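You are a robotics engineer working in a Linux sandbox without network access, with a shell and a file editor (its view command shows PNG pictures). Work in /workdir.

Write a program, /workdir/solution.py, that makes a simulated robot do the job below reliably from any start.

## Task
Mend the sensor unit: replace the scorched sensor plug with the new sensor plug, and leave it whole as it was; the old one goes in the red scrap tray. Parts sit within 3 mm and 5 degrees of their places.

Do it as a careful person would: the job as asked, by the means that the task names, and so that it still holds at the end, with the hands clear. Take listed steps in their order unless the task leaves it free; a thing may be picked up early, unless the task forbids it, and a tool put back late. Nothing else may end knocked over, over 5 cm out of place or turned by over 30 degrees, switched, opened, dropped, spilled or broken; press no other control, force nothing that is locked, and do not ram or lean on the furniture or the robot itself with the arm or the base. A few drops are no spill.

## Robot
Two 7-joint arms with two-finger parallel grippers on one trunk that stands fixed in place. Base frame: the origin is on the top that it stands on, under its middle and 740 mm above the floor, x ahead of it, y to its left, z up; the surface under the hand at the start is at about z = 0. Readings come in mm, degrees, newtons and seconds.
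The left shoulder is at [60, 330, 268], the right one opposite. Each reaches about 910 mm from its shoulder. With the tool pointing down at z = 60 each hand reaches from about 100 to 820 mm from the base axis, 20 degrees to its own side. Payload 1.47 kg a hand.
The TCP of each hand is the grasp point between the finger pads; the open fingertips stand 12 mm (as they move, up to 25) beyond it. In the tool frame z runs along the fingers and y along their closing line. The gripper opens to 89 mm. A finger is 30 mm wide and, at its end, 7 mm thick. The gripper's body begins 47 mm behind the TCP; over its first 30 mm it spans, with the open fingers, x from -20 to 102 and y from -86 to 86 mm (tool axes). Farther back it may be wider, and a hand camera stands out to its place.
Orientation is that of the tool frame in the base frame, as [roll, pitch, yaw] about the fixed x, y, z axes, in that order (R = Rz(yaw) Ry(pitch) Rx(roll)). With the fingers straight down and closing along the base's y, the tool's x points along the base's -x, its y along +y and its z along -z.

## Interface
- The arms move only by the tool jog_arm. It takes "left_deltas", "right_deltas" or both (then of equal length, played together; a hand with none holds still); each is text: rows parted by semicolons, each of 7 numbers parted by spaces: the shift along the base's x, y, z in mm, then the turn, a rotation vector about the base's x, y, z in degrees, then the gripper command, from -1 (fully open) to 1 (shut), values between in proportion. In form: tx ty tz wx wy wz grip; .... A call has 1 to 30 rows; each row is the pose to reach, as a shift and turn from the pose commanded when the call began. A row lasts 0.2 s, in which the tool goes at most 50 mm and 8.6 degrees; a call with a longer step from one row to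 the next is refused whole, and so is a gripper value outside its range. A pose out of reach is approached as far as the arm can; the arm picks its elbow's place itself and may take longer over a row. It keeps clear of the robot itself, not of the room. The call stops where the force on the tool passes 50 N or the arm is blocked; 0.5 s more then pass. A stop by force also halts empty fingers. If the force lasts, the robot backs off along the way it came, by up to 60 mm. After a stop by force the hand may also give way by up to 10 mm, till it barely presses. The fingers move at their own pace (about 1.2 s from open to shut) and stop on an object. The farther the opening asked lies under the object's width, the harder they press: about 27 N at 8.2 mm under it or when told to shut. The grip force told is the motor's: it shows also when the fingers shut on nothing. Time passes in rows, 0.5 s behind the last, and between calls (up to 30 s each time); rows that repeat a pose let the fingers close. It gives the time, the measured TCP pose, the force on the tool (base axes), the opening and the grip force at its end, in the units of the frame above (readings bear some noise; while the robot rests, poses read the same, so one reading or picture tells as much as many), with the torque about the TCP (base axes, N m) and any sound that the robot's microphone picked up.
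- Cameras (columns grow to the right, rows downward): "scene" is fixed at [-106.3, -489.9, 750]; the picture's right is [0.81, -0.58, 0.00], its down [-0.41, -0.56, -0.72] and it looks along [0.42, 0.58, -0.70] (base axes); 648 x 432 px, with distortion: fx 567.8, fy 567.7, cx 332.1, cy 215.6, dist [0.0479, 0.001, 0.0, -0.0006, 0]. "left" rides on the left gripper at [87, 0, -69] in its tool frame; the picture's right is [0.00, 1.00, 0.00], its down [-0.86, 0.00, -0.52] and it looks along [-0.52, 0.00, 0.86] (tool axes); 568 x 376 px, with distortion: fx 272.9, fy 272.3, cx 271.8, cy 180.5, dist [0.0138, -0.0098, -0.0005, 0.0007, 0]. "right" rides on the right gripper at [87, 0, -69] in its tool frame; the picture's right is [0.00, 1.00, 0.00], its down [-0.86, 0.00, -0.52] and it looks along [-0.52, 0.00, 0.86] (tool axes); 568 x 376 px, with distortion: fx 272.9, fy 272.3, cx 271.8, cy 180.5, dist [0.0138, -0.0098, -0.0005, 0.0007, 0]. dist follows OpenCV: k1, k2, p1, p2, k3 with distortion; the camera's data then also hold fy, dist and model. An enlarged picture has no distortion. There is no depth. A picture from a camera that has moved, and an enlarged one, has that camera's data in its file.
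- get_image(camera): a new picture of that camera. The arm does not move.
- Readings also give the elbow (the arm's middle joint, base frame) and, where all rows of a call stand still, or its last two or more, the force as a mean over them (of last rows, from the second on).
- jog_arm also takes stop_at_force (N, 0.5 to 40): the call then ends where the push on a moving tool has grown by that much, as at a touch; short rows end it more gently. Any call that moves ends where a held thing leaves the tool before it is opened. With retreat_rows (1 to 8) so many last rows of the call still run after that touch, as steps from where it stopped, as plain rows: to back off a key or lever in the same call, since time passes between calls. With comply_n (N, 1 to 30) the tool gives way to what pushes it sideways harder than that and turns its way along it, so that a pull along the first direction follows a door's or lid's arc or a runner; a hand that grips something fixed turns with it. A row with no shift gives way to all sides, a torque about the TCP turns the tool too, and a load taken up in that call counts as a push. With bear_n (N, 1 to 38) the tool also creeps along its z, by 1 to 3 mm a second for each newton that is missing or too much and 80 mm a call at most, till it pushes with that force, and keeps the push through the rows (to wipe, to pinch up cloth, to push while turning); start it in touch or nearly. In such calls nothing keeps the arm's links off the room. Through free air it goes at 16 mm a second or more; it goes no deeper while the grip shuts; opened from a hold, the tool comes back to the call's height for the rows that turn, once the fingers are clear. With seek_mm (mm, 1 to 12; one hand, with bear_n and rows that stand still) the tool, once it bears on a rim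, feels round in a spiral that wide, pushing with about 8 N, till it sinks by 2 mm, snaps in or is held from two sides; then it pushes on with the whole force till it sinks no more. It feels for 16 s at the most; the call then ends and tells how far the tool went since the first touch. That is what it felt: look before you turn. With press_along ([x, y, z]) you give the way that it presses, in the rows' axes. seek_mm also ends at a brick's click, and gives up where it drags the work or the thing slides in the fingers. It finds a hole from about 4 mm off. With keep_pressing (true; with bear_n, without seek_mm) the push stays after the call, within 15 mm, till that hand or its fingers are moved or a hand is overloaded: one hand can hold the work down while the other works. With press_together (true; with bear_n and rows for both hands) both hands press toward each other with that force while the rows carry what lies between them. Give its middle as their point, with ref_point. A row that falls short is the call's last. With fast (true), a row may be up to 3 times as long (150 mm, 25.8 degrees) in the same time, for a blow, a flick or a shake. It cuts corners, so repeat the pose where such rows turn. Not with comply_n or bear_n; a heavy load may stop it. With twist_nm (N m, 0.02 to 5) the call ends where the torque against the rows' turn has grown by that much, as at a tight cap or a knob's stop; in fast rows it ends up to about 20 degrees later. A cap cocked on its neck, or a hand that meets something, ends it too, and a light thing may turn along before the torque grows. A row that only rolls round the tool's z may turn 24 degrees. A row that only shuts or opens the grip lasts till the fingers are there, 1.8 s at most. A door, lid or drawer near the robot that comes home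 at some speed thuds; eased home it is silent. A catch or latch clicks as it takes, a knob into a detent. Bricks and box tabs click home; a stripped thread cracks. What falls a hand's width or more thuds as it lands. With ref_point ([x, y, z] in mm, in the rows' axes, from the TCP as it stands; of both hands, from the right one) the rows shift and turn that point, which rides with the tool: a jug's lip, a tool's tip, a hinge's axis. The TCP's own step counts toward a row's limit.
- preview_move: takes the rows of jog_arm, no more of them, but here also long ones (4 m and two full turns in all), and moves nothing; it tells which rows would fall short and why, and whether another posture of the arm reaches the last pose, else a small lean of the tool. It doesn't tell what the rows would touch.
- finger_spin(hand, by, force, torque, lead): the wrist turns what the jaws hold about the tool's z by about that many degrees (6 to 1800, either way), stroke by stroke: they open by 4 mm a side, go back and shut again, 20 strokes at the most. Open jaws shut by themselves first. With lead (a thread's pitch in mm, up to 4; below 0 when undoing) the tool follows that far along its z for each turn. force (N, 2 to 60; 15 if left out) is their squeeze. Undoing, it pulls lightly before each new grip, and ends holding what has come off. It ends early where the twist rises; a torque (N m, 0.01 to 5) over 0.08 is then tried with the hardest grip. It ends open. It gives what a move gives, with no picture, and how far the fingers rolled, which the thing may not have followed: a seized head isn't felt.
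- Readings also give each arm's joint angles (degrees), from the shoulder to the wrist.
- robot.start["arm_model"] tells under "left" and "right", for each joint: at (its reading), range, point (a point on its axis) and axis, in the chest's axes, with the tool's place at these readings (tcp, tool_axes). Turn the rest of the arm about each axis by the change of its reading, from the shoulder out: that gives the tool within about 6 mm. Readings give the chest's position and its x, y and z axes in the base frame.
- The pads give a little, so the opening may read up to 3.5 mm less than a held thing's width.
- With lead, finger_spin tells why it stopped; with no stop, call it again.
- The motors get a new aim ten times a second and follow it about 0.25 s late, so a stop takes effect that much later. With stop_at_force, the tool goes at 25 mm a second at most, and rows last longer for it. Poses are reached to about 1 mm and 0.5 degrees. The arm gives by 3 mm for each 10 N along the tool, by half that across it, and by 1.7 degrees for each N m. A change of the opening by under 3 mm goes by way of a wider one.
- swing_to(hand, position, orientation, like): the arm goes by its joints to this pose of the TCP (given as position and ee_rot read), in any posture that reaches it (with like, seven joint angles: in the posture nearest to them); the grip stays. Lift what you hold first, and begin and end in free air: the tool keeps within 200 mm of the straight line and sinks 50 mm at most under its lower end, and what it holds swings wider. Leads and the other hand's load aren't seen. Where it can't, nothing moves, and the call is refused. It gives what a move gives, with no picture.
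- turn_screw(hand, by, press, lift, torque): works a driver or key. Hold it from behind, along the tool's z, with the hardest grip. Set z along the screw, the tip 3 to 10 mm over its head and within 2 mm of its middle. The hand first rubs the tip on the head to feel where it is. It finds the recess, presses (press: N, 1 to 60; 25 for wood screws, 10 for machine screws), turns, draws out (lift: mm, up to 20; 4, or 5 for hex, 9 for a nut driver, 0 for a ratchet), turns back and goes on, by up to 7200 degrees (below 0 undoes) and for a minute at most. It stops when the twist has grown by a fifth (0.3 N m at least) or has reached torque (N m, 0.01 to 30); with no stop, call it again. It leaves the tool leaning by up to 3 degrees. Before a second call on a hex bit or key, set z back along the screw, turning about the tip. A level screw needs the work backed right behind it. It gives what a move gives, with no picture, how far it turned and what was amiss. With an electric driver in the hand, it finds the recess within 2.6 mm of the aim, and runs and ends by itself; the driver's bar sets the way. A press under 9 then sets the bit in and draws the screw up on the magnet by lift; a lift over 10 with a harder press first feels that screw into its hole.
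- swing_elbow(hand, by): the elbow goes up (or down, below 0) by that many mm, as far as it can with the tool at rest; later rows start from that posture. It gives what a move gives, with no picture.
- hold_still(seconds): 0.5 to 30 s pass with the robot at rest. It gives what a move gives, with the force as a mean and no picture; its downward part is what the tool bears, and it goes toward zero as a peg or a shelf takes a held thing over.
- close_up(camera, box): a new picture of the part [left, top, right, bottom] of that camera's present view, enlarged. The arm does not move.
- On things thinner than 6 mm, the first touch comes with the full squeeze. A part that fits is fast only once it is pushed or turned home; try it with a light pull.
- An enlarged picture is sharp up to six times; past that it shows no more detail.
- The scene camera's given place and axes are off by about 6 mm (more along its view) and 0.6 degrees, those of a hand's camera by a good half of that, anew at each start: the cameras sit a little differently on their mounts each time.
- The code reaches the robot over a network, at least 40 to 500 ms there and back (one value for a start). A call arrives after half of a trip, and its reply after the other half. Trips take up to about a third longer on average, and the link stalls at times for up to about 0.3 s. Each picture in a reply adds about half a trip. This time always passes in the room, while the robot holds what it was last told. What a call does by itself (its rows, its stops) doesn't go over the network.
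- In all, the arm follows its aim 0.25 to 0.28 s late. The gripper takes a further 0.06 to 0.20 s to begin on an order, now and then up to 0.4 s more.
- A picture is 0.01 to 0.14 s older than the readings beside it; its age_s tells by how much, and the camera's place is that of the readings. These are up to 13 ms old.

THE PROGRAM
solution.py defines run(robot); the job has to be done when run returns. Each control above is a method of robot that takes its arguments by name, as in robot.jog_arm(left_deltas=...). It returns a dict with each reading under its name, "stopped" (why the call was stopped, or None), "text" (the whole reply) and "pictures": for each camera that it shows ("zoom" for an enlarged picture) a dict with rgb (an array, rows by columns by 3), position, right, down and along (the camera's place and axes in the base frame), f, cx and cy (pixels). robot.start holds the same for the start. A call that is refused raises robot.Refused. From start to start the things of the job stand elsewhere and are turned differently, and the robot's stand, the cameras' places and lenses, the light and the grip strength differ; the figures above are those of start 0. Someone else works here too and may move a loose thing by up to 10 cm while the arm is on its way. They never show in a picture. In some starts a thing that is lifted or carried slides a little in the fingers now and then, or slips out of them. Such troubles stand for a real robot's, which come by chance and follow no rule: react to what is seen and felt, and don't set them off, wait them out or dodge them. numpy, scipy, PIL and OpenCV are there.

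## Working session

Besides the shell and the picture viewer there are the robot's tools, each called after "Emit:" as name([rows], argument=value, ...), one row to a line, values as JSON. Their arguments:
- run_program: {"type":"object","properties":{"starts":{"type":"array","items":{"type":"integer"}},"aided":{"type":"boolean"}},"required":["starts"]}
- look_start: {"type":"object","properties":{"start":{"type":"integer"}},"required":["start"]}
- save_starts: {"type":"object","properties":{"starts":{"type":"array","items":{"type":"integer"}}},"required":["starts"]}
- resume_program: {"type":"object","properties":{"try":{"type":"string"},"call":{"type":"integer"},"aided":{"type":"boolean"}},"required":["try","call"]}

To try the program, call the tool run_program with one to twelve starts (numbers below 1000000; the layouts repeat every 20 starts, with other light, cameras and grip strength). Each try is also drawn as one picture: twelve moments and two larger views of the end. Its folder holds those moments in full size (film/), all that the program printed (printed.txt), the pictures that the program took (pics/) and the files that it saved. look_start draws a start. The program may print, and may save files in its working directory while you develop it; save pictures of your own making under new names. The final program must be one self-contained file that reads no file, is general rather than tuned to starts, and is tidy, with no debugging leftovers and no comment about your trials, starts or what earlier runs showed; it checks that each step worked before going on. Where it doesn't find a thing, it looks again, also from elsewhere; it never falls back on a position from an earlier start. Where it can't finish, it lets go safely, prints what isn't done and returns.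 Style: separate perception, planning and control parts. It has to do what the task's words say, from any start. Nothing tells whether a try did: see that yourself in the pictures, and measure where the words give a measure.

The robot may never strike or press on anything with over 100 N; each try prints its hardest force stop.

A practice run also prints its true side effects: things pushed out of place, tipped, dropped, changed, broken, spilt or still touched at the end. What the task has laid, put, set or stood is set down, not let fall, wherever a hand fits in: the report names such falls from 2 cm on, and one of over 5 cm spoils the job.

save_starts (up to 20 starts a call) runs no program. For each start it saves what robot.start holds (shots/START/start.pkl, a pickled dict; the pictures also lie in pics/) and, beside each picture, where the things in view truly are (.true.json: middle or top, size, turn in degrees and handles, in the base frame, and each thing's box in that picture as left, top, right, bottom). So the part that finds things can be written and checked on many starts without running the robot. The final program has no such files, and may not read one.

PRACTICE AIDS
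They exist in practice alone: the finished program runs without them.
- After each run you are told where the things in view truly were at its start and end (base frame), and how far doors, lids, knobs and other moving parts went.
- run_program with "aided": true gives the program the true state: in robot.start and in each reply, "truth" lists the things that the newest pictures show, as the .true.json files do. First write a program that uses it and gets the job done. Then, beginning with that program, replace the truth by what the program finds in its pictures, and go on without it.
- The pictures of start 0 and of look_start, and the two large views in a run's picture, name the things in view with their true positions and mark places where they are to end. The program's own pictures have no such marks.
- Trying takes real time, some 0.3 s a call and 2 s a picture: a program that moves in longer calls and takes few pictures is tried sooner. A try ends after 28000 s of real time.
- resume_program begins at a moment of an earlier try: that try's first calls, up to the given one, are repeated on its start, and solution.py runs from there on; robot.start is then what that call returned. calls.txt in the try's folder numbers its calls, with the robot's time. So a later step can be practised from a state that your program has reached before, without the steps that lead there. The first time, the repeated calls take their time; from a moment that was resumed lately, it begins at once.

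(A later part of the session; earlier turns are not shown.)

```bash
cd /workdir && cat src/30_perception*
```

```text
# ======================================================================================
# Perception
# ======================================================================================

# Colours are told apart in the plane of log(red / green) and log(blue / green).
TABLE_CHROMA = np.array([-0.20, 0.12])
HUES = {                    # hue, its spread, least and most saturation
    "red": (-5, 20, 0.25, 9.0),
    "brown": (-48, 24, 0.14, 9.0),
    "ribbon": (-55, 30, 0.12, 9.0),
    "yellow": (-78, 18, 0.25, 9.0),
    "blue": (148, 22, 0.37, 9.0),
    "table": (149, 40, 0.10, 0.42),
}
WHEN_DARK = {"ribbon": 0.6, "brown": 0.0}   # the likeness of a dark pixel to colours that may look black
CONTRASTS = {               # the mix of log(red, green, blue) in which a colour stands out at an edge
    "yellow": (1, 0, -1), "brown": (1, 0, -1), "ribbon": (0.3, 0, -1),
    "blue": (-1, 0, 1), "black": (-0.3, -0.3, -0.4),
}


def log_colours(rgb):
    """Chroma (two channels) and brightness of each pixel."""
    levels = np.log(cv2.GaussianBlur(rgb, (0, 0), 0.7) + 4.0)
    return levels[..., ::2] - levels[..., 1:2], levels.max(axis=-1)


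def told_pose(picture):
    pose = shift(*picture["position"])
    axes = np.column_stack([picture[name] for name in ("right", "down", "along")])
    pose[:3, :3] = Rotation.from_matrix(axes).as_matrix()
    return pose


class Camera:
    """What is known of the hand camera: its pose on the tool, and how the table looks to it."""

    def __init__(self, picture, tool):
        self.told_mount = invert(tool) @ told_pose(picture)
        self.mount = self.told_mount
        self.cast = np.zeros(2, np.float32)
        self.table_brightness = 0.0

    def balance(self, views):
        """Take colour cast and brightness from the table, the commonest bluish colour in wide views."""
        chroma, brightness = log_colours(np.vstack([view.rgb for view in views]))
        bluish = chroma[..., 1] - chroma[..., 0] > 0.15
        chroma, self.table_brightness = chroma[bluish], float(np.median(brightness[bluish]))
        bins = np.arange(-0.8, 0.8, 0.01)
        counts = ndimage.gaussian_filter(np.histogram2d(*chroma.T, bins=(bins, bins))[0], 2.0)
        commonest = bins[list(np.unravel_index(counts.argmax(), counts.shape))] + 0.005
        self.cast = (commonest - TABLE_CHROMA).astype(np.float32)


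class View:
    """A picture, free of distortion, with the place it was taken from."""

    def __init__(self, picture, camera, tool, opening):
        self.camera, self.tool, self.opening = camera, tool, opening
        self.focal = np.array([picture["f"], picture.get("fy", picture["f"])])
        self.centre = np.array([picture["cx"], picture["cy"]])
        rgb = np.ascontiguousarray(picture["rgb"], np.float32)
        if picture.get("dist") is not None:
            lens = np.diag([*self.focal, 1.0])
            lens[:2, 2] = self.centre
            rgb = cv2.undistort(rgb, lens, np.array(picture["dist"], float))
        self.rgb = rgb
        self.size = np.array(rgb.shape[1::-1])
        self._likeness = {}

    @property
    def pose(self):
        return self.tool @ self.camera.mount

    def project(self, points, pose=None):
        local = apply(invert(self.pose if pose is None else pose), points)
        return local[..., :2] / np.maximum(local[..., 2:], 1.0) * self.focal + self.centre

    def ray(self, pixel):
        direction = self.pose[:3, :3] @ np.append((pixel - self.centre) / self.focal, 1.0)
        return direction / np.linalg.norm(direction)

    def point_at(self, pixel, height):
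        """Where the pixel's line of sight comes down to that height."""
        eye, ray = self.pose[:3, 3], self.ray(pixel)
        return eye + ray * (height - eye[2]) / min(ray[2], -0.05)

    def scale_at(self, point):
        """Pixels to the mm at that point."""
        return self.focal[0] / max(apply(invert(self.pose), point)[2], 1.0)

    def sample(self, image, pixels):
        column, row = np.moveaxis(np.clip(np.round(pixels), 0, self.size - 1).astype(int), -1, 0)
        return image[row, column]

    @cached_property
    def unblocked(self):
        """1 where the room is seen, 0 on the fingers and on the picture's border."""
        mask = np.zeros(self.rgb.shape[:2], np.uint8)
        mask[2:-2, 2:-2] = 1
        for box in fingers(self.opening):
            pixels = self.project(box.corners, self.camera.mount)
            cv2.fillConvexPoly(mask, cv2.convexHull(np.round(pixels).astype(np.int32)), 0)
        return mask

    def likeness(self, colour):
        """Per pixel: from 1 where it has the colour to -1 where it has not; 0 where nothing is seen."""
        if colour not in self._likeness:
            self._likeness[colour] = (np.clip(self._margin(colour), -1, 1) * self.unblocked).astype(np.float32)
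        return self._likeness[colour]

    def _margin(self, colour):
        chroma, brightness = log_colours(self.rgb)
        red, blue = np.moveaxis(chroma - self.camera.cast, -1, 0)
        saturation = np.hypot(red, blue)
        small = cv2.resize(brightness, None, fx=0.1, fy=0.1, interpolation=cv2.INTER_AREA)
        darker = cv2.resize(ndimage.median_filter(small, 11), tuple(self.size)) - brightness
        black = np.maximum(darker - 0.3, self.camera.table_brightness - brightness - 0.8) / 0.15
        if colour == "mixed":
            return np.zeros_like(black)
        if colour == "black":
            return black
        if colour == "white":
            return (0.2 - saturation) / 0.05
        if colour == "paper":
            return -self._margin("table")
        hue, spread, least, most = HUES[colour]
        off_hue = np.abs(wrap(np.degrees(np.arctan2(blue, red)) - hue))
        margin = np.minimum((spread - off_hue) / 6.0, np.minimum(saturation - least, most - saturation) / 0.06)
        margin = np.maximum(margin, np.minimum(black, WHEN_DARK.get(colour, -1.0)))
        glare = np.minimum(-darker - 0.15, 0.3 - saturation) / 0.05
        return np.maximum(margin, np.minimum(glare, 0.0))


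def blobs(part, view, point):
    """The middle pixels and areas (mm2, were they at the point) of the patches in the part's colour."""
    labels, count = ndimage.label(ndimage.binary_fill_holes(view.likeness(part.body.colour) > 0.0))
    if not count:
        return []
    numbers = np.arange(1, count + 1)
    areas = ndimage.sum(labels > 0, labels, numbers) / view.scale_at(point) ** 2
    faces = part.body.patches(1e3)[2]
    numbers = numbers[(areas > 0.2 * faces.min())]
    middles = ndimage.center_of_mass(labels > 0, labels, numbers)
    return [(np.array(middle[::-1]), areas[number - 1]) for middle, number in zip(middles, numbers)]


def sightings(part, view, height):
    """Points, at about that height, where the view shows something of the part's colour."""
    middle = view.point_at(view.centre, height)
    return [view.point_at(pixel, height) for pixel, _ in blobs(part, view, middle)]


def triangulate(views, pixels):
    """The point nearest to the lines of sight of one pixel in each view."""
    across = [np.eye(3) - np.outer(view.ray(pixel), view.ray(pixel)) for view, pixel in zip(views, pixels)]
    return np.linalg.lstsq(sum(across), sum(a @ view.pose[:3, 3] for a, view in zip(across, views)), rcond=None)[0]


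def agreement(part, views, poses):
    """How well the views show the part's colours at each pose: the area that agrees, and its share."""
    surface = part.surface
    colours, colour_of = np.unique(surface.colours, return_inverse=True)
    points, normals = surface.points.astype(np.float32).T, surface.normals.astype(np.float32).T
    agreed, seen = np.zeros(len(poses)), np.zeros(len(poses))
    for view in views:
        local = (invert(view.pose) @ poses).astype(np.float32)
        axes, origins = local[:, :3, :3], local[:, :3, 3:]
        x, y, z = np.moveaxis(axes @ points + origins, 1, 0)
        z = np.maximum(z, 1.0)
        eyes = -(np.swapaxes(axes, 1, 2) @ origins)[..., 0]
        areas = part.telling_areas[((eyes - part.body.middle) @ SIGHT_LINES.T).argmax(axis=1)]
        weights = np.maximum(eyes @ normals - (points * normals).sum(axis=0), 0.0) * areas / z ** 3
        columns = np.clip(x / z * view.focal[0] + view.centre[0] + 0.5, 0, view.size[0] - 1).astype(int)
        rows = np.clip(y / z * view.focal[1] + view.centre[1] + 0.5, 0, view.size[1] - 1).astype(int)
        likeness = np.stack([view.likeness(colour) for colour in colours])[colour_of, rows, columns]
        agreed += (weights * likeness).sum(axis=1)
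        seen += (weights * np.maximum(np.abs(likeness), 0.5)).sum(axis=1)
    return agreed, agreed / np.maximum(seen, 1e-12)


def match(part, views, poses, spread, rounds=16, trials=480):
    """The pose that agrees best with the views, by a random search from the given poses.

    spread gives the first steps along and about the base's axes. Returns the pose and its share.
    """
    random = np.random.default_rng(0)
    poses = np.array(poses)
    scores = agreement(part, views, poses)[0]
    for number in range(rounds):
        best = np.argsort(-scores)[:24 >> (4 * number // rounds)]
        poses, scores = poses[best], scores[best]
        tried = np.repeat(poses, trials // len(poses), axis=0)
        steps = random.normal(size=(len(tried), 6)) * spread * 0.85 ** number
        steps *= random.random(steps.shape) < 0.6
        centres = tried[:, :3, :3] @ part.body.middle + tried[:, :3, 3] + steps[:, :3]
        tried[:, :3, :3] = Rotation.from_rotvec(steps[:, 3:], degrees=True).as_matrix() @ tried[:, :3, :3]
        tried[:, :3, 3] = centres - tried[:, :3, :3] @ part.body.middle
        results = agreement(part, views, tried)[0].reshape(len(poses), -1)
        winners = tried.reshape(len(poses), -1, 4, 4)[np.arange(len(poses)), results.argmax(axis=1)]
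        better = results.max(axis=1) > scores
        poses[better], scores[better] = winners[better], results.max(axis=1)[better]
    pose = poses[scores.argmax()]
    return pose, share_of(part, views, pose)


def share_of(part, views, pose):
    return float(agreement(part, views, pose[None])[1][0])


def outline(part, eye):
    """Points on the part's outline as seen from the eye: place, direction, outward direction, contrast."""
    rows = []
    for box in part.boxes:
        low, high = np.add(box.low, box.bevel), np.subtract(box.high, box.bevel)
        for axis, side_a, side_b in itertools.product(range(3), (-1, 1), (-1, 1)):
            a, b = (axis + 1) % 3, (axis + 2) % 3
            start = low.copy()
            start[a] = high[a] if side_a > 0 else low[a]
            start[b] = high[b] if side_b > 0 else low[b]
            sight, length = eye - start, high[axis] - low[axis]
            count = int(length / (0.6 * part.grain))
            if count < 1 or (sight[a] * side_a > 0) == (sight[b] * side_b > 0):
                continue
            along = np.eye(3)[axis]
            outward = np.cross(along, sight)
            outward *= np.sign(outward[a] * side_a + outward[b] * side_b) / np.linalg.norm(outward)
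            spots = ((np.arange(count) + 0.5) / count * 0.85 + 0.075) * length
            points = start + outward * box.bevel + np.outer(spots, along)
            nearer = points + 0.3 * sight / np.linalg.norm(sight)
            seen = np.ones(count, bool)
            for mark in part.marks:
                seen &= mark.distance(points) > 0.0
            for other, aside in itertools.product(part.boxes, (-0.5, 0.5)):
                if other is not box:
                    seen &= ~other.hides(eye, nearer + outward * aside)
            rows += [(*point, *along, *outward, *CONTRASTS[box.colour]) for point in points[seen]]
    return np.hsplit(np.array(rows), 4)


class Edges:
    """The edges that a view shows within reach (mm) of a part's outline."""

    def __init__(self, part, view, pose, reach):
        points, along, outward, contrasts = outline(part, apply(invert(pose), view.pose[:3, 3]))
        pixels = view.project(apply(pose, points))
        tangents = view.project(apply(pose, points + 0.1 * along)) - pixels
        tangents /= np.linalg.norm(tangents, axis=1, keepdims=True)
        normals = tangents[:, ::-1] * (1, -1)
        normals *= np.sign((normals * (view.project(apply(pose, points + 0.1 * outward)) - pixels))
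                           .sum(axis=1, keepdims=True))

        reach = max(round(reach * view.scale_at(part.centre(pose))), 3)
        steps = np.arange(-reach - 4, reach + 4.01, 0.5)
        grid = (pixels[:, None, None] + steps[:, None, None] * normals[:, None, None]
                + np.arange(-3, 4)[:, None] * tangents[:, None, None])
        profiles = cv2.remap(view.rgb, grid.astype(np.float32).reshape(len(points), -1, 2), None, cv2.INTER_LINEAR,
                             borderMode=cv2.BORDER_REPLICATE).reshape(len(points), len(steps), 7, 3).mean(axis=2)
        kernel = np.arange(-8, 9) * np.exp(-np.arange(-8, 9) ** 2 / 18.0)
        levels = np.einsum("nsc,nc->ns", np.log(profiles + 6.0), contrasts)
        drops = ndimage.correlate1d(levels, -kernel / kernel[9:].sum(), axis=1)[:, 8:-8]
        best = (drops * np.exp(-0.5 * (steps[8:-8] / reach) ** 2)).argmax(axis=1)

        # The edge lies where the colours of its two sides are mixed half and half.
        each = np.arange(len(points))
        window = profiles[each[:, None], best[:, None] + 8 + np.arange(-6, 7)]
        outside = window[:, -2:].mean(axis=1)
        change = window[:, :2].mean(axis=1) - outside
        mix = np.einsum("nsc,nc->ns", window - outside[:, None], change) / ((change ** 2).sum(axis=1)[:, None] + 1e-6)
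        offsets = steps[best + 8] + (np.clip(mix, 0, 1).sum(axis=1) - 6.5) * 0.5

        inside = ((pixels > 4) & (pixels < view.size - 5)).all(axis=1)
        good = inside & (drops[each, best] > 0.1) & (best > 0) & (best < drops.shape[1] - 1)
        self.view, self.points, self.normals = view, points[good], normals[good]
        self.pixels = (pixels + offsets[:, None] * normals)[good]
        self.share = good.sum() / max(inside.sum(), 1)

    def misfit(self, pose, camera_pose=None):
        """How many pixels the outline at that pose lies outside each edge."""
        return ((self.view.project(apply(pose, self.points), camera_pose) - self.pixels) * self.normals).sum(axis=1)


def tempered(misfits, scale):
    """Misfits for a least-squares fit, with those far beyond scale (pixels) counting for little."""
    return np.sign(misfits) * scale * np.sqrt(np.log1p((misfits / scale) ** 2))


def edge_support(part, view, pose):
    """The share of the part's outline that lies right on an edge in the view."""
    edges = Edges(part, view, pose, 0.8)
    off = edges.misfit(pose) / view.scale_at(part.centre(pose))
    return edges.share * float(np.exp(-(off / 0.4) ** 2).sum()) / max(len(off), 1)


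def merit(part, views, pose):
    """How well a pose fits the views, by colours and by edges; 2 at best."""
    return share_of(part, views, pose) + float(np.mean([edge_support(part, view, pose) for view in views]))


def refine(part, views, pose, slack, reaches=(2.5, 1.5, 0.8, 0.8)):
    """Move the pose, by about slack along and about its own axes, till the outline lies on the edges."""
    pivot = shift(*part.body.middle)

    def moved(step):
        return pose @ pivot @ nudge(step * slack) @ invert(pivot)

    def misfit(step):
        return np.concatenate([tempered(found.misfit(moved(step)), reach) for found in edges] + [step])

    step = np.zeros(6)
    for reach in reaches:
        edges = [Edges(part, view, moved(step), reach) for view in views]
        step = optimize.least_squares(misfit, step).x
    return moved(step)


LEAST_SHARE = 0.4           # of a part's colours that must agree for it to count as seen
FACES = (np.eye(4), turn(y=90), turn(y=-90), turn(x=90), turn(x=-90), turn(x=180))


def poses_at(part, centre, stances, turn_step=15):
    """Poses with the part's body at centre, in each of the stances and facing all ways."""
    return [shift(*centre) @ turn(z=yaw) @ stance @ shift(*-part.body.middle)
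            for stance in stances for yaw in range(0, 360, turn_step)]


def levelled(part, pose):
    """The pose tipped about the body's middle till the part's lowest face is level."""
    axis = np.abs(pose[2, :3]).argmax()
    up = pose[:3, axis] * np.sign(pose[2, axis])
    hinge = np.cross(up, (0, 0, 1))
    centre = shift(*part.centre(pose))
    return centre @ turn(*hinge * slope(up[2]) / max(np.linalg.norm(hinge), 1e-9)) @ invert(centre) @ pose


def locate_standing(part, view, spots):
    """The rough pose and share of a part that stands upright with its body at one of the spots."""
    poses = [pose for spot in spots[:20] for pose in poses_at(part, spot, FACES[:1], 30)]
    if not poses:
        return None, -1.0
    return match(part, [view], poses, np.array([part.grain, part.grain, 0, 0, 0, 10]), trials=240)


def locate_leaflet(views):
    """The pose of the leaflet's sheet, from wide views; None if there is none."""
    poses = [shift(x, y) @ turn(z=yaw) @ turn(y=LEAFLET_LEAN)
             for x in range(240, 620, 20) for y in range(-300, 360, 30) for yaw in range(-30, 31, 10)]
    pose, share = match(LEAFLET, views, poses, np.array([8, 12, 0, 0, 0, 3]))
    return pose if share > LEAST_SHARE else None


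def pinpoint(part, views, point):
    """About where close views of the point show the part's body; None if one of them does not."""
    pixels = []
    for view in views:
        found = blobs(part, view, point)
        if not found:
            return None
        aside = [np.linalg.norm(pixel - view.project(point)) / view.scale_at(point) for pixel, _ in found]
        pixels.append(max(zip(found, aside), key=lambda f: math.sqrt(f[0][1]) - 0.3 * f[1])[0][0])
    return np.clip(triangulate(views, pixels), (-math.inf, -math.inf, 5.0), (math.inf, math.inf, 90.0))


def locate(part, views, point):
    """The pose of a part that lies anyhow with its body at about the point; None if it does not fit."""
    free, _ = match(part, views, poses_at(part, point, FACES), np.array([part.grain] * 3 + [10] * 3))
    free = refine(part, views, free, np.array([3, 3, 3, 8, 8, 8]))
    level, _ = match(part, views, [levelled(part, free)], np.array([part.grain] * 3 + [0, 0, 5]), trials=160)
    level = refine(part, views, level, np.array([3, 3, 3, *8 * np.abs(level[2, :3])]))
    pose = facing(part, views, level if merit(part, views, level) > merit(part, views, free) - 0.08 else free)
    return pose if min(share_of(part, [view], pose) for view in views) > LEAST_SHARE else None


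def is_still_at(part, view, pose):
    """Whether the view shows the part where it was measured."""
    found = refine(part, [view], pose, np.array([1.0, 1.0, 1.0, 1.0, 1.0, 1.0]), (1.5, 0.8))
    return distance_between(found, pose) < 2.0 and merit(part, [view], found) > 0.6


def locate_held(part, view, expected):
    """The pose of a part between the fingers, down which it may have slid; None if it is not seen."""
    slack = np.array([0.1, 0.3, 2.0, 0.3, 0.7, 0.3])
    poses = [refine(part, [view], expected @ shift(z=-slide), slack, (1.2, 0.8)) for slide in range(-2, 11, 2)]
    pose = facing(part, [view], max(poses, key=lambda pose: merit(part, [view], pose)))
    return pose if share_of(part, [view], pose) > LEAST_SHARE else None


def calibrate(camera, views, guess):
    """Find how the camera really sits on the tool, from views all round the seated cover.

    Returns the cover's pose, or None if the views do not fit one cover.
    """
    def posed(step):
        return (camera.told_mount @ nudge(step[:6] * (3, 3, 5, 0.4, 0.4, 0.4)),
                guess @ nudge([step[6], step[7], 0, 0, 0, step[8]]))

    def misfit(step):
        mount, pose = posed(step)
        return np.concatenate([tempered(found.misfit(pose, found.view.tool @ mount), 0.7) for found in edges]
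                              + [step[:6]])

    edges = []
    for view in views:
        pose, _ = match(COVER, [view], [guess], np.array([5, 5, 3, 0, 0, 4]), trials=120)
        edges.append(Edges(COVER, view, refine(COVER, [view], pose, np.array([4, 4, 4, 0.5, 0.5, 3])), 0.8))
    step = np.zeros(9)
    for _ in range(2):
        step = optimize.least_squares(misfit, step).x
        camera.mount, cover = posed(step)
        edges = [Edges(COVER, view, cover, 0.8) for view in views]
    if min(found.share for found in edges) < 0.5 or np.median(np.abs(misfit(step))) > 0.75:
        camera.mount = camera.told_mount
        return None
    return facing(COVER, views, cover)


def facing(part, views, pose):
    """The pose or the one turned half round, whichever the views show."""
    return max((pose, pose @ turn(z=180)), key=lambda candidate: share_of(part, views, candidate))
```

```bash
cd /workdir && cat src/40_planning*
```

```text
# ======================================================================================
# Planning
# ======================================================================================

SHOULDER = np.array([60.0, 330.0])
HUB = (330.0, 60.0)             # a place over which the arm can always pass
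HIGHEST_TRAVEL = 420.0
TRAVEL_GAP = 8.0                # kept by the hand on its way, beyond its margins
LOAD_GAP = 15.0                 # kept by a carried part, which may slide down in the fingers
FITTING_HEIGHT = {COVER: 47.0, NEW_PLUG: 31.7, OLD_PLUG: 31.7}      # of the TCP over a part's foot
LOOSE_PARTS = (COVER, NEW_PLUG, OLD_PLUG)
MOST_LEAN = 26.0                # from which a part that is let go rocks back rather than topples
TILTS = np.arange(-62.5, 63.0, 2.5)
TILTED = np.array([turn(y=tilt) @ DOWN for tilt in TILTS])


@dataclass(frozen=True, eq=False)
class Grip:
    """A way to hold a part: the tool's pose in the part's frame, the width and the area gripped."""
    part: Part
    tool: np.ndarray
    width: float
    area: float

    def tool_for(self, part_pose):
        return part_pose @ self.tool

    def part_for(self, tool_pose):
        return tool_pose @ invert(self.tool)


@lru_cache(maxsize=None)
def hand_points(opening):
    """Points on the hand, in the tool frame, and the margin that each keeps from other things."""
    sizes = [(3, 1.0)] * 2 + [(5, 2.0)] * 2 + [(8, 5.0)] * 4 + [(15, 8.0)] * 3 + [(20, 12.0)]
    clouds = [np.vstack([box.patches(size)[0], box.corners])
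              for box, (size, _) in zip(fingers(opening) + hand_body(opening), sizes)]
    margins = [np.full(len(cloud), margin) for cloud, (_, margin) in zip(clouds, sizes)]
    return np.vstack(clouds), np.concatenate(margins)


class Scene:
    """Where the things were last seen."""

    def __init__(self):
        self.poses = {STAND: np.eye(4)}
        self.overviews = []

    def solids(self, without=()):
        for part, pose in self.poses.items():
            if part not in without:
                yield part, invert(pose), part.solids or part.boxes

    def gaps(self, points, without=(), far=60.0):
        """How far each point is from the nearest thing, up to far."""
        gaps = np.full(len(points), far)
        for part, into_part, boxes in self.solids(without):
            local = apply(into_part, points)
            corners = np.vstack([box.corners for box in boxes])
            near = Box(corners.min(axis=0), corners.max(axis=0)).distance(local) < far
            for box in boxes if near.any() else ():
                gaps[near] = np.minimum(gaps[near], box.distance(local[near]))
        return gaps

    def clearance(self, points, without=()):
        """How far each point is from the table and the things on it."""
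        return np.minimum(self.gaps(points, without), points[:, 2])

    def hand_clearance(self, tool, opening, without=()):
        points, margins = hand_points(round(opening))
        return float((self.clearance(apply(tool, points), without) - margins).min())

    def is_clear(self, tools, opening, load):
        """Whether the hand, and the part held by the grip load, can pass through these poses."""
        without = (load.part,) if load else ()
        for tool in tools:
            if self.hand_clearance(tool, opening, without) < TRAVEL_GAP:
                return False
            if load and self.clearance(apply(load.part_for(tool), load.part.surface.points), without).min() < LOAD_GAP:
                return False
        return True

    def height_under(self, pose, part):
        """The height of what lies under a part's body."""
        line = np.array([(*part.centre(pose)[:2], height) for height in range(60)])
        return float(line[self.gaps(line, (part,)) == 0.0, 2].max(initial=0.0))

    def hides(self, eye, point, without=()):
        return any(box.hides(apply(into_part, eye), apply(into_part, [point]))[0]
                   for _, into_part, boxes in self.solids(without) for box in boxes)

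    def shows(self, part, point, eye):
        """Whether the eye has a free view of a part at about that point."""
        near = point + 0.15 * (eye - point)
        return not any(self.hides(eye, near + aside, (part,)) for aside in ((9, 9, 0), (9, -9, 0), (-9, 9, 0), (-9, -9, 0)))

    def is_decoy(self, eye, point):
        """Whether what is seen toward the point is only a drawing on the leaflet or the robot's stand."""
        return self.hides(eye, point, without=set(self.poses) - {LEAFLET, STAND})

    def is_bare(self, spot, radius):
        """Whether the overviews show nothing but table around the spot."""
        x, y = np.mgrid[-radius:radius + 1:4, -radius:radius + 1:4].reshape(2, -1)
        points = np.column_stack([x + spot[0], y + spot[1], np.zeros(len(x))])[np.hypot(x, y) <= radius]
        bare = np.max([view.sample(view.likeness("table"), view.project(points)) for view in self.overviews], axis=0)
        return (bare > 0.0).mean() > 0.98


def bearing(point):
    """The direction in which a point lies from the shoulder."""
    return math.degrees(math.atan2(point[1] - SHOULDER[1], point[0] - SHOULDER[0]))


def wrist_angle(tool, near=-20.0):
    """About the angle of the wrist joint that holds the tool so; the joint cannot turn all round."""
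    return near + wrap(heading(tool) - bearing(tool[:3, 3]) - 180.0 - near)


def headings_at(point, wrist):
    """Headings that the tool can take over the point, those nearest to that wrist angle first."""
    first = min(max(wrist, -140.0), 120.0)
    angles = [first + offset for offset in sorted(range(-315, 316, 45), key=abs)]
    return [angle + bearing(point) + 180.0 for angle in angles if -185.0 < angle < 150.0]


def crossing(start, goal, swing, via=()):
    """Poses from start to goal that turn about the vertical by swing and pass over the via points."""
    places = [start[:3, 3], *[np.array([*point, start[2, 3]]) for point in via], goal[:3, 3]]
    marks = np.linspace(0.0, 1.0, len(places))
    unswung = turn(z=-swing) @ goal
    count = max(math.ceil(abs(swing) / 60.0), 1) * (len(places) - 1)
    return [placed(turn(z=swing * share) @ between(start, unswung, share),
                   [np.interp(share, marks, column) for column in np.transpose(places)])
            for share in np.linspace(0.0, 1.0, count + 1)]


def routes(scene, start, goal, wrist, opening, load):
    """Clear ways from start to goal, simplest first: straight, or up, across and down."""
    swing = wrist_angle(goal) + bearing(goal[:3, 3]) - wrist_angle(start, wrist) - bearing(start[:3, 3])
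    lowest = max(start[2, 3], goal[2, 3])
    heights = [lowest + rise for rise in (0, 12, 25, 40, 55, 75, 100, 140, 200, 280, 360)
               if rise == 0 or lowest + rise <= HIGHEST_TRAVEL]
    for via in ((), (HUB,)):
        ends = [(start, goal)] * (not via) + [
            (placed(start, (*start[:2, 3], height)), placed(goal, (*goal[:2, 3], height))) for height in heights]
        for first, last in ends:
            across = crossing(first, last, swing, via)
            if scene.is_clear([first, *subdivide(across, 15.0, 10.0)], opening, load):
                yield [*across, goal]
                break


def fitting_grips(part):
    """The grips from above on a part's two ends, with which it can be pressed home."""
    width = part.body.high[1] - part.body.low[1]
    return [Grip(part, shift(z=FITTING_HEIGHT[part]) @ turn(z=yaw) @ DOWN, width, math.inf) for yaw in (0, 180)]


def other_grips(part, pose, steepest=50.0):
    """All firm grips on a part as it lies that come from no more than steepest off the vertical."""
    surface, grips = part.surface, []
    closings = [turn(z=yaw) for yaw in (0, 90, 180, 270)] + [turn(x=90), turn(x=-90)]
    for closing, slant in itertools.product(closings, range(0, 360, 5)):
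        axes = shift(*part.body.middle) @ closing @ turn(y=slant)
        if slope(-(pose @ axes)[2, 2]) > steepest:
            continue
        x, y, z = apply(invert(axes), surface.points).T
        sideways = surface.normals @ axes[:3, 1]
        nearest = apply(invert(axes), part.body.corners)[:, 2].min()
        for aside, depth in itertools.product(np.arange(-6, 7) * part.grain, np.arange(5, 12) * 0.5 * part.grain):
            covered = (np.abs(x - aside) < FINGER_WIDTH / 2) & (z < nearest + depth)
            if not covered.any():
                continue
            low, high = y[covered].min(), y[covered].max()
            covered &= z < nearest + depth - ROUNDED_TIP
            area = min(surface.areas[covered & (y < low + 0.5) & (sideways < -0.9)].sum(),
                       surface.areas[covered & (y > high - 0.5) & (sideways > 0.9)].sum())
            if area > 7 * part.grain ** 2 and high - low > 8.0:
                tool = axes @ shift(aside, (low + high) / 2, nearest + depth - fingertip(high - low))
                grips.append(Grip(part, tool, high - low, area))
    return grips


@lru_cache(maxsize=None)
def hand_depths(opening):
    """How far the hand, with its margins, reaches below the TCP in each of the TILTED poses."""
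    points, margins = hand_points(opening)
    return (margins - TILTED[:, 2, :3] @ points.T).max(axis=1)


def setting(grip, upright):
    """The cost and the tool pose of the best way to set the gripped part down at the origin.

    The part may lean a little, since it then rocks onto its lowest face. With upright, the fewer
    quarter turns that face is from its foot, the better.
    """
    poses = grip.part_for(TILTED)
    ups = poses[:, 2, :3]
    depths = -(ups @ grip.part.corners.T).min(axis=1) - poses[:, 2, 3]
    leans = np.degrees(np.arccos(np.minimum(np.abs(ups).max(axis=1), 1.0)))
    quarters = np.where(np.abs(ups).argmax(axis=1) < 2, 1, 1 - np.sign(ups[:, 2]))
    costs = 300.0 * quarters * upright + 0.4 * np.abs(TILTS) + leans + 0.04 * leans ** 2
    costs[(leans > MOST_LEAN) | (depths < hand_depths(round(grip.width)) + 1.0)] = math.inf
    best = costs.argmin()
    return costs[best], shift(*-grip.part.centre(poses[best])[:2], depths[best]) @ TILTED[best]


def grips_to_move(part, pose, upright):
    """Grips with which to carry a part off and set it down, best first."""
    def cost(grip):
        weak = max(0.0, 1.0 - grip.area / (32 * part.grain ** 2))
        off_centre = abs(grip.part.centre(invert(grip.tool))[0])
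        return setting(grip, upright)[0] + 0.5 * slope(-grip.tool_for(pose)[2, 2]) + 100.0 * weak + 0.3 * off_centre

    costs = {grip: cost(grip) for grip in other_grips(part, pose)}
    return sorted((grip for grip in costs if costs[grip] < math.inf), key=costs.get)


@dataclass(frozen=True, eq=False)
class Approach:
    """How the open hand comes to a grip: from start along its axis to goal."""
    grip: Grip
    opening: float
    start: np.ndarray
    goal: np.ndarray


def approaches(scene, grips):
    """For each of the grips that there is room for, the approach to it."""
    for grip in grips:
        part = grip.part
        goal = grip.tool_for(scene.poses[part])
        if slope(-goal[2, 2]) > 50.0 or scene.hand_clearance(goal, grip.width, (part,)) < 0.0:
            continue
        for gap in (20.0, 12.0, 7.0):
            opening = min(grip.width + gap, FULL_OPENING)
            back = fingertip(opening) - apply(invert(grip.tool), part.corners)[:, 2].min() + 12.0
            start = goal @ shift(z=-back)
            if all(scene.hand_clearance(tool, opening, (part,)) >= 0.0 for tool in subdivide([start, goal], 8.0, 90.0)):
                yield Approach(grip, opening, start, goal)
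                break


def free_spots(scene, part, near):
    """Places on the bare table where a part can stand and be picked up again, best first."""
    radius = part.size / 2 + 15.0
    spots = np.array(list(itertools.product(range(160, 541, 20), range(-340, 521, 20), [5.0])))
    from_shoulder = np.linalg.norm(spots[:, :2] - SHOULDER, axis=1)
    spots = spots[(from_shoulder > 240) & (from_shoulder < 640) & (np.linalg.norm(spots, axis=1) > 190)]
    spots = spots[scene.gaps(spots, (part,), far=200.0) > radius + 20.0]
    costs = np.linalg.norm(spots[:, :2] - near[:2], axis=1)
    for other in LOOSE_PARTS:
        if other is not part and other in scene.poses:
            costs += 3.0 * np.maximum(150.0 - np.linalg.norm(spots[:, :2] - scene.poses[other][:2, 3], axis=1), 0.0)
    offered = []
    for spot in spots[np.argsort(costs)]:
        if all(np.linalg.norm(spot - earlier) > 50.0 for earlier in offered) and scene.is_bare(spot, radius):
            offered.append(spot)
            yield np.array([*spot[:2], 0.0])


def set_down_poses(scene, grip, spots, wrist, upright):
    """Tool poses, best first, in which the gripped part rests at one of the spots with room for the hand."""
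    tool, opening = setting(grip, upright)[1], min(grip.width + 16.0, FULL_OPENING)
    for spot in spots:
        for yaw in headings_at(spot, wrist):
            pose = shift(*spot) @ turn(z=yaw) @ tool
            if scene.hand_clearance(pose, opening, (grip.part,)) >= 0.0:
                yield pose


def close_viewpoints(point, wrist):
    """Tool poses that give the camera a slanted, and so glare-free, close view of the point."""
    for height, yaw, aside in itertools.product((115.0, 180.0), headings_at(point, wrist), (-55.0, 55.0)):
        yield shift(*point) @ turn(z=yaw) @ shift(0.0, aside, height) @ DOWN


def wide_viewpoints(point):
    """Tool poses from which the camera sees the table around the point, from different sides."""
    for yaw, aside in ((0, 130), (0, -130), (90, 0), (170, 0), (45, 0), (0, 0)):
        yield shift(*point[:2], 270.0) @ turn(z=yaw) @ shift(y=aside) @ DOWN
    yield from SURVEY_POSES + SPARE_SURVEY_POSES


SURVEY_POSES = [shift(320, y, 400) @ turn(y=22) @ DOWN for y in (270, 70, -130)]
SPARE_SURVEY_POSES = [shift(x, y, z) @ turn(z=yaw) @ turn(y=tilt) @ DOWN for x, y, z, yaw, tilt in (
    (300, -60, 350, 0, 0), (450, 130, 400, 0, 15), (380, 430, 380, 0, 15), (330, 100, 380, 90, 15),
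    (380, -330, 400, 0, 22))]


def calibration_viewpoints(cover):
    """Groups of tool poses round the seated cover; one pose of each group is needed."""
    centre = cover[:3, 3]
    yield [shift(*centre) @ shift(30, aside, 170) @ DOWN for aside in (50, -50)]
    for yaws in ((90, 70, 110), (170, 150, 190), (0, 20, -15)):
        yield [shift(*centre) @ turn(z=yaw) @ shift(z=height) @ DOWN for height in (102, 140) for yaw in yaws]
```

```bash
cd /workdir && cat src/50_control* src/60_task*
```

```text
# ======================================================================================
# Control
# ======================================================================================

class Setback(Exception):
    """A step went wrong in a way that another look and another try may mend."""


class Slip(Setback):
    """The held part has left the fingers."""


class Arm:
    """One arm: moves it through poses, and keeps track of its readings and of the pose it was told."""

    ROWS_PER_CALL = 27
    POSE_NOISE = 0.5        # variance (mm2) of where the arm ends a move

    def __init__(self, robot, side):
        self.robot, self.side = robot, side
        self.held_width = None
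        self.latched = False        # whether the last thing heard of a catch was that it took
        self._read(robot.start)
        self.aim, self._doubt = self.pose, self.POSE_NOISE
        self.grip = self._command_for(self.opening)

    @staticmethod
    def _command_for(opening):
        return float(np.clip(1.0 - 2.0 * opening / FULL_OPENING, -1.0, 1.0))

    def _read(self, reply):
        self.pose = shift(*reply[self.side + "_position"])
        self.pose[:3, :3] = Rotation.from_euler("xyz", reply[self.side + "_ee_rot"], degrees=True).as_matrix()
        self.opening = reply[self.side + "_grip_width"]
        self.wrist = reply[self.side + "_joint angles"][-1]
        self.stopped = reply.get("stopped")
        self._hear(reply)

    def _hear(self, reply):
        for line in reply.get("text", "").splitlines():
            if line.startswith("heard") and ("snap" in line or "pop" in line):
                self.latched = line.rfind("snap") > line.rfind("pop")

    def _rows(self, poses):
        rows, last = [], np.zeros(3)
        for pose in poses:
            rotation = rotation_between(self.aim, pose)
            other_way = rotation * (1.0 - 360.0 / max(np.linalg.norm(rotation), 1e-9))
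            last = min((rotation, other_way), key=lambda vector: np.linalg.norm(vector - last))
            rows.append(" ".join(f"{value:.3f}" for value in (*(pose - self.aim)[:3, 3], *last, self.grip)))
        return {self.side + "_deltas": "; ".join(rows)}

    def _jog(self, poses, **options):
        start = self.aim
        try:
            self._read(self.robot.jog_arm(**self._rows(poses), **options))
        except self.robot.Refused as refusal:
            raise Setback(f"a move was refused: {refusal}") from refusal
        self.aim = poses[-1]
        if self.stopped and "row's line" in self.stopped:
            line = (poses[-1] - start)[:3, 3]
            share = (self.pose - start)[:3, 3] @ line / max(line @ line, 1e-9)
            self.aim = between(start, poses[-1], float(np.clip(share, 0.0, 1.0)))
        elif self.stopped or "bear_n" in options:
            self.aim, self._doubt = self.pose, self.POSE_NOISE
        self._check_load()

    def _check_load(self):
        if self.held_width is not None and (abs(self.opening - self.held_width) > 4.0
                                            or "left the tool" in (self.stopped or "")):
            self.held_width = None
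            raise Slip("the part slipped in the fingers")

    def reaches(self, poses):
        """Whether the arm can go through the poses from where it is."""
        try:
            reply = self.robot.preview_move(**self._rows(subdivide([self.aim, *poses], 2000.0, 90.0)))
        except self.robot.Refused:
            return False
        return "every row is in reach" in reply["text"]

    def follow(self, poses):
        """Go through the poses in free air, and come to rest at the last."""
        length, angle = (20.0, 6.0) if self.held_width else (32.0, 8.0)
        steps = subdivide([self.aim, *poses], length, angle)
        for first in range(0, len(steps), self.ROWS_PER_CALL):
            rows = steps[first:first + self.ROWS_PER_CALL]
            self._jog(rows + [rows[-1]] * 2)
            if self.stopped:
                raise Setback(f"the arm was stopped: {self.stopped}")
        self.settle()
        if distance_between(self.pose, self.aim) > 5.0 or angle_between(self.pose, self.aim) > 2.0:
            self.aim, self._doubt = self.pose, self.POSE_NOISE
            raise Setback("the arm fell short of its aim")
        gain = self._doubt / (self._doubt + self.POSE_NOISE)
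        self.aim = placed(self.aim, self.aim[:3, 3] + gain * (self.pose - self.aim)[:3, 3])
        self._doubt *= 1.0 - gain

    def settle(self):
        """Wait till the arm is at rest."""
        for _ in range(6):
            before = self.pose
            self._read(self.robot.hold_still(seconds=0.5))
            self._check_load()
            if distance_between(before, self.pose) < 0.3:
                return

    def feel(self, goal, force, step):
        """Go straight toward the goal, step mm a row, till the push grows by force. True if it did."""
        steps = subdivide([self.aim, goal], step, 2.0)
        for first in range(0, len(steps), self.ROWS_PER_CALL):
            self._jog(steps[first:first + self.ROWS_PER_CALL], stop_at_force=force)
            if self.stopped:
                return True
        return False

    def press_down(self, force, seek):
        """Bear down with that force, feeling round within seek mm for the way in."""
        self._jog([self.aim] * 3, bear_n=force, seek_mm=seek, press_along=[0, 0, -1])

    def open(self, opening):
        self.held_width = None
        if abs(self._command_for(opening) - self.grip) > 0.01:
            self.grip = self._command_for(opening)
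            self._jog([self.aim] * 2)

    def shut_on(self, width):
        """Shut the fingers. True if they then hold something of that width."""
        self.grip = 1.0
        self._jog([self.aim] * 2)
        self.held_width = self.opening if abs(self.opening - width + 0.75) < 2.75 else None
        return self.held_width is not None


class Eye:
    """The camera on an arm."""

    def __init__(self, arm):
        self.arm = arm
        self.camera = Camera(arm.robot.start["pictures"][arm.side], arm.pose)
        self._whole = self._view(arm.robot.start, arm.side)

    def _view(self, reply, name):
        return View(reply["pictures"][name], self.camera, self.arm.pose, self.arm.opening)

    def wide(self):
        return self._view(self.arm.robot.get_image(camera=self.arm.side), self.arm.side)

    def close(self, point, radius):
        """An enlarged view that takes in radius mm above and below the point."""
        size = self._whole.size
        local = apply(invert(self.arm.pose @ self.camera.mount), point)
        half = size * min(radius * self._whole.focal[1] / max(local[2], 1.0) / size[1], 0.5)
        pixel = np.clip(self._whole.project(local, np.eye(4)), half, size - half)
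        box = [int(value) for value in (*(pixel - half), *(pixel + half))]
        return self._view(self.arm.robot.close_up(camera=self.arm.side, box=box), "zoom")


# ======================================================================================
# The task
# ======================================================================================

class Unfinished(Exception):
    """The job cannot be taken further."""


class Worker:
    """Finds, picks up, carries and sets down parts with the left hand."""

    def __init__(self, robot):
        self.arm = Arm(robot, "left")
        self.eye = Eye(self.arm)
        self.scene = Scene()
        self.load = None        # the grip in which a part is held
        self.doubted = None     # the pose at which the last look before a grip missed its part

    # ---- moving

    def route_to(self, goal, onward=()):
        """A clear route to the goal that the arm can follow, and go on from through onward; or None."""
        without = (self.load.part,) if self.load else ()
        if self.scene.hand_clearance(goal, self.arm.opening, without) < 0.0:
            return None
        for route in routes(self.scene, self.arm.aim, goal, self.arm.wrist, self.arm.opening, self.load):
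            if self.arm.reaches([*route, *onward]):
                return route
        return None

    def go_to(self, goal, onward=()):
        """Go to the goal if there is a way. True if there was."""
        route = self.route_to(goal, onward)
        if route is not None:
            self.arm.follow(route)
        return route is not None

    def rise(self, height):
        self.arm.follow([shift(z=height) @ self.arm.aim])

    # ---- looking

    def sightings(self, part, view, height=0.0):
        """Where the view shows something of the part's colour."""
        spots = sightings(part, view, height + part.body.middle[2])
        return [spot for spot in spots if not self.scene.is_decoy(view.pose[:3, 3], spot)]

    def standing(self, part, views, height=0.0):
        """The rough pose of a part that stands upright, from the view that shows it best; or None."""
        pose, share = max((locate_standing(part, view, self.sightings(part, view, height)) for view in views),
                          key=lambda found: found[1])
        return pose if share > LEAST_SHARE else None

    def close_views(self, part, point, wrist):
        """Enlarged views of the point from two sides, or fewer if the camera cannot get there."""
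        def direction(tool):
            line = (tool @ self.eye.camera.mount)[:3, 3] - point
            return line / np.linalg.norm(line)

        views = []
        for tool in close_viewpoints(point, wrist):
            if views and slope(direction(tool) @ direction(views[0].tool)) < 22.0:
                continue
            if not self.scene.shows(part, point, (tool @ self.eye.camera.mount)[:3, 3]):
                continue
            if self.go_to(tool):
                views.append(self.eye.close(point, part.size / 2 + 30.0))
                if len(views) == 2:
                    break
        return views

    def likely_spots(self, part):
        """Where to look for a part: where it was last, then wherever wide views show its colour."""
        last = part.centre(self.scene.poses[part])
        yield last
        for tool in wide_viewpoints(last):
            if self.go_to(tool):
                spots = sorted(self.sightings(part, self.eye.wide()), key=lambda spot: np.linalg.norm(spot - last))
                yield from [spot for spot in spots[:3] if np.linalg.norm(spot - last) < 300.0]

    def look_at(self, part, spot, wrist):
        """The part's pose from close views of the spot, which follow it if it lies aside; or None."""
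        for _ in range(3):
            views = self.close_views(part, spot, wrist)
            seen = pinpoint(part, views, spot) if len(views) == 2 else None
            if seen is None:
                return None
            if np.linalg.norm((seen - spot)[:2]) < 20.0:
                return locate(part, views, seen)
            spot = seen
        return None

    def find(self, part):
        """Measure where a loose part now is."""
        tried = []
        for spot in self.likely_spots(part):
            earlier = sum(np.linalg.norm(spot - other) < 30.0 for other in tried)
            if earlier >= 4:
                continue
            tried.append(spot)
            pose = self.look_at(part, spot, wrist=(self.arm.wrist, -30.0, 60.0, -120.0)[earlier])
            if pose is not None and part.bottom(pose) > -3.0:
                self.scene.poses[part] = pose
                return pose
        raise Unfinished(f"the {part.name} is nowhere to be seen")

    def find_tray(self):
        """Measure where the tray now is; returns how far that is from where it was."""
        last = self.scene.poses[TRAY]
        for tool in itertools.chain([None], wide_viewpoints(last[:3, 3])):
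            if tool is None or self.go_to(tool):
                pose = self.standing(TRAY, [self.eye.wide()])
                if pose is not None:
                    self.scene.poses[TRAY] = pose
                    return distance_between(last, pose)
        raise Unfinished("the scrap tray is nowhere to be seen")

    # ---- handling

    def pick(self, grips, tries=12):
        """Pick the part up with the first of the grips that can be reached. False if none can."""
        for approach in itertools.islice(approaches(self.scene, grips), tries):
            route = self.route_to(approach.start, [approach.goal])
            if route is not None:
                break
        else:
            return False
        grip, part = approach.grip, approach.grip.part
        self.arm.open(approach.opening)
        self.arm.follow(route)
        self.check_still_there(part)
        if self.arm.feel(approach.goal, force=6.0, step=3.0):
            raise Setback(f"the fingers met something on their way to the {part.name}")
        if not self.arm.shut_on(grip.width):
            raise Setback(f"the fingers did not close on the {part.name}")
        off = apply(invert(approach.goal), self.arm.pose[:3, 3]) * (1, 0, 1)
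        self.load = replace(grip, tool=grip.tool @ shift(*off))
        self.arm.latched = False
        if self.arm.feel(shift(z=12.0) @ self.arm.aim, force=25.0, step=2.0):
            self.release()
            raise Setback(f"the {part.name} does not come free")
        return True

    def check_still_there(self, part):
        """Take a last look before gripping, unless it was just that look that a new measurement has disproved."""
        pose, doubted, self.doubted = self.scene.poses[part], self.doubted, None
        if doubted is not None and distance_between(doubted, pose) < 2.0:
            return
        if not is_still_at(part, self.eye.close(part.centre(pose), part.size / 2 + 15.0), pose):
            self.doubted = pose
            raise Setback(f"the {part.name} is no longer where it was")

    def pick_fitting(self, part, seat=None):
        """Pick the part up by its ends, if it stands and there is room for that, also at the seat."""
        pose = self.scene.poses[part]
        grips = [grip for grip in fitting_grips(part) if slope(pose[2, 2]) < 30.0 and (
            seat is None or self.scene.hand_clearance(grip.tool_for(seat), grip.width, (*LOOSE_PARTS, UNIT)) >= 0.0)]
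        return self.pick(sorted(grips, key=lambda grip: abs(wrist_angle(grip.tool_for(pose)) + 60.0)))

    def pick_to_move(self, part, upright):
        """Pick the part up in whatever way it can be set down again."""
        if not self.pick(grips_to_move(part, self.scene.poses[part], upright)):
            raise Setback(f"there is no way to grip the {part.name}")

    def release(self):
        """Open the fingers and draw them back from the part."""
        grip, self.load = self.load, None
        self.scene.poses[grip.part] = grip.part_for(self.arm.pose)
        self.arm.open(min(grip.width + 16.0, FULL_OPENING))
        back = fingertip(self.arm.opening) - apply(invert(grip.tool), grip.part.corners)[:, 2].min() + 12.0
        self.arm.follow([self.arm.aim @ shift(z=-back)])

    def hover(self, spots, upright, height):
        """Carry the load to that height over the first spot that suits; returns the pose to set it down in."""
        for tool in itertools.islice(set_down_poses(self.scene, self.load, spots, self.arm.wrist, upright), 40):
            if self.go_to(shift(z=height) @ tool, [tool]):
                return tool
        raise Setback(f"there is no place to set the {self.load.part.name} down")

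    def set_down(self, tool):
        """Lower the load till it touches, and let it go if that is at the height expected."""
        touched = (self.arm.feel(shift(z=20.0) @ tool, force=3.5, step=4.0)
                   or self.arm.feel(shift(z=-10.0) @ tool, force=3.5, step=1.5))
        if not touched or self.arm.pose[2, 3] > tool[2, 3] + 19.0:
            raise Setback(f"the {self.load.part.name} did not touch down where it should")
        self.release()

    def put_on_table(self):
        """Set the load down on a free spot, as nearly upright as its grip allows."""
        part = self.load.part
        self.set_down(self.hover(free_spots(self.scene, part, self.arm.pose[:3, 3]), True, 28.0))

    def recover(self):
        """After a setback: end with an empty hand, clear of everything."""
        if self.load is not None and self.arm.opening > 3.0:
            self.arm.held_width = self.arm.opening
            try:
                self.arm.feel(shift(z=15.0) @ self.arm.aim, force=25.0, step=3.0)
                self.put_on_table()
                return
            except Setback:
                self.arm.held_width = None
                if self.load is not None and self.arm.opening > 3.0:
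                    self.arm.feel(placed(self.arm.aim, (*self.arm.aim[:2, 3], 20.0)), force=3.5, step=2.0)
        if self.load is not None:
            part, pose = self.load.part, self.load.part_for(self.arm.pose)
            self.scene.poses[part] = shift(*part.centre(pose)[:2], self.scene.height_under(pose, part))
            self.load = None
        self.arm.open(min(max(self.arm.opening + 16.0, 40.0), FULL_OPENING))
        self.rise(max(150.0 - self.arm.aim[2, 3], 20.0))


class Repair(Worker):
    """The job, step by step."""

    ATTEMPTS = 12

    def __init__(self, robot):
        super().__init__(robot)
        self.idle_arm = Arm(robot, "right")
        self.seats = {}
        self.to_do = ["take the cover off", "put the scorched plug in the scrap tray",
                      "fit the new plug", "put the cover back"]

    def do(self):
        self.clear_the_hands()
        self.survey()
        self.measure_unit()
        self.bring(COVER, self.is_aside, self.put_aside)
        self.measure_socket()
        self.bring(OLD_PLUG, self.is_scrapped, self.scrap)
        for part in (NEW_PLUG, COVER):
            self.find(part)
            self.bring(part, self.is_seated, self.fit)
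        self.withdraw()

    def bring(self, part, is_done, deliver):
        """Deliver a part, just measured, again and again till a fresh look shows that the step is done."""
        for _ in range(self.ATTEMPTS):
            try:
                deliver(part)
            except Setback as setback:
                print(f"Trying again: {setback}.")
                self.recover()
            self.find(part)
            if is_done(part):
                print(f"Done: {self.to_do.pop(0)}.")
                return
        raise Unfinished(f"the {part.name} did not get to its place")

    # ---- getting ready

    def clear_the_hands(self):
        """Lift both hands over all that stands on the table, and take the right one out of the way."""
        for arm in (self.arm, self.idle_arm):
            arm.follow([placed(arm.aim, (*arm.aim[:2, 3], 370.0))])
        self.idle_arm.follow([placed(self.idle_arm.aim, (250.0, -600.0, 380.0))])

    def survey(self):
        """Find the things from above, looking from more places while any is missing."""
        wanted = {COVER: COVER_SEAT_HEIGHT, TRAY: 0.0, NEW_PLUG: 0.0}
        views = self.scene.overviews
        self.arm.open(4.0)
        for tools in [SURVEY_POSES] + [[tool] for tool in SPARE_SURVEY_POSES]:
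            fresh = [self.eye.wide() for tool in tools if self.go_to(tool)]
            if not fresh:
                continue
            if not views:
                self.eye.camera.balance(fresh)
                self.note(LEAFLET, locate_leaflet(fresh))
            views += fresh
            for part in [part for part in wanted if part not in self.scene.poses]:
                self.note(part, self.standing(part, fresh, wanted[part]))
            missing = [part.name for part in wanted if part not in self.scene.poses]
            if not missing:
                return
        raise Unfinished("not found: " + ", ".join(part.name for part in wanted if part not in self.scene.poses))

    def note(self, part, pose):
        if pose is not None:
            self.scene.poses[part] = pose

    def measure_unit(self):
        """Measure the closed unit from all round, which also calibrates the camera."""
        guess = self.scene.poses[COVER]
        self.scene.poses[UNIT] = guess @ shift(z=-COVER_SEAT_HEIGHT)
        self.arm.open(FULL_OPENING)
        for order in (1, -1):
            views = [self.eye.close(COVER.centre(guess), 58.0) for group in calibration_viewpoints(guess)
                     if any(self.go_to(tool) for tool in group[::order])]
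            seat = calibrate(self.eye.camera, views, guess) if len(views) >= 3 else None
            if seat is not None:
                self.seats[COVER] = self.scene.poses[COVER] = seat
                self.scene.poses[UNIT] = seat @ shift(z=-COVER_SEAT_HEIGHT)
                self.scene.poses[OLD_PLUG] = self.scene.poses[UNIT] @ shift(z=PLUG_SEAT_HEIGHT)
                return
        raise Unfinished("the unit could not be measured")

    def measure_socket(self):
        """The new plug is to sit as the old one does."""
        seat = self.scene.poses[UNIT] @ shift(z=PLUG_SEAT_HEIGHT)
        old = self.find(OLD_PLUG)
        if distance_between(old, seat) < 4.0:
            seat = min((seat, seat @ turn(z=180.0)), key=lambda pose: angle_between(old, pose))
            self.scene.poses[OLD_PLUG] = seat
        self.seats[NEW_PLUG] = seat

    # ---- the steps and their checks

    def put_aside(self, part):
        if not self.pick_fitting(part):
            self.pick_to_move(part, upright=True)
        self.put_on_table()

    def is_aside(self, part):
        pose = self.scene.poses[part]
        return part.bottom(pose) < 4.0 and self.scene.gaps(apply(pose, part.surface.points), (part, OLD_PLUG)).min() > 20.0

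    def scrap(self, part):
        if not self.pick_fitting(part):
            self.pick_to_move(part, upright=False)
        for _ in range(4):
            tool = self.hover([apply(self.scene.poses[TRAY], (0.0, 0.0, TRAY_FLOOR))], False, 65.0)
            above = self.arm.aim
            if self.find_tray() < 10.0 and distance_between(above, self.arm.aim) < 1.0:
                self.set_down(tool)
                return
        raise Setback("the scrap tray does not stay in its place")

    def is_scrapped(self, part):
        self.find_tray()
        return TRAY_ROOM.distance(apply(invert(self.scene.poses[TRAY]), part.centre(self.scene.poses[part]))) == 0.0

    def fit(self, part):
        """Press the part home; or, if it cannot be gripped for that as it lies, stand it where it can."""
        seat = self.seats[part]
        if not self.pick_fitting(part, seat):
            self.pick_to_move(part, upright=True)
            self.put_on_table()
            return
        clear, entry = (65.0, 14.0) if part is COVER else (22.0, 9.0)
        if not self.go_to(self.load.tool_for(seat @ shift(z=clear)), [self.load.tool_for(seat)]):
            raise Setback(f"there is no way to bring the {part.name} to its seat")
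        for _ in range(3):
            self.measure_load()
            self.arm.follow([self.load.tool_for(seat @ shift(z=clear))])
            if not self.arm.feel(self.load.tool_for(seat @ shift(z=entry)), force=5.0, step=4.0):
                self.arm.feel(self.load.tool_for(seat @ shift(z=-4.0)), force=6.0, step=1.0)
                if not self.arm.latched:
                    self.arm.press_down(force=15.0, seek=3.0)
            if self.arm.latched:
                self.release()
                return
            self.arm.feel(shift(z=12.0) @ self.arm.aim, force=25.0, step=2.0)
            self.arm.follow([self.load.tool_for(seat @ shift(z=clear))])
        raise Setback(f"the {part.name} did not click home")

    def measure_load(self):
        """See how the part really sits between the fingers."""
        grip, part = self.load, self.load.part
        expected = grip.part_for(self.arm.pose)
        middle = apply(expected, part.corners.mean(axis=0))
        pose = locate_held(part, self.eye.close(middle, part.size / 2 + 8.0), expected)
        if pose is None or angle_between(pose, expected) > 12.0:
            raise Setback(f"the {part.name} does not sit well in the fingers")
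        self.load = replace(grip, tool=invert(pose) @ self.arm.pose)

    def is_seated(self, part):
        pose, seat = self.scene.poses[part], self.seats[part]
        off = np.linalg.norm(part.centre(pose) - part.centre(seat))
        return self.arm.latched and off < 2.0 and angle_between(pose, seat) < 5.0

    def withdraw(self):
        self.rise(max(260.0 - self.arm.aim[2, 3], 20.0))


def run(robot):
    repair = Repair(robot)
    try:
        repair.do()
    except (Unfinished, Setback) as trouble:
        print(f"Stopped: {trouble}. Not done: {'; '.join(repair.to_do) or 'draw the hand clear'}.")
        try:
            repair.recover()
        except Setback as setback:
            print(f"The hand could not be drawn clear: {setback}.")
```

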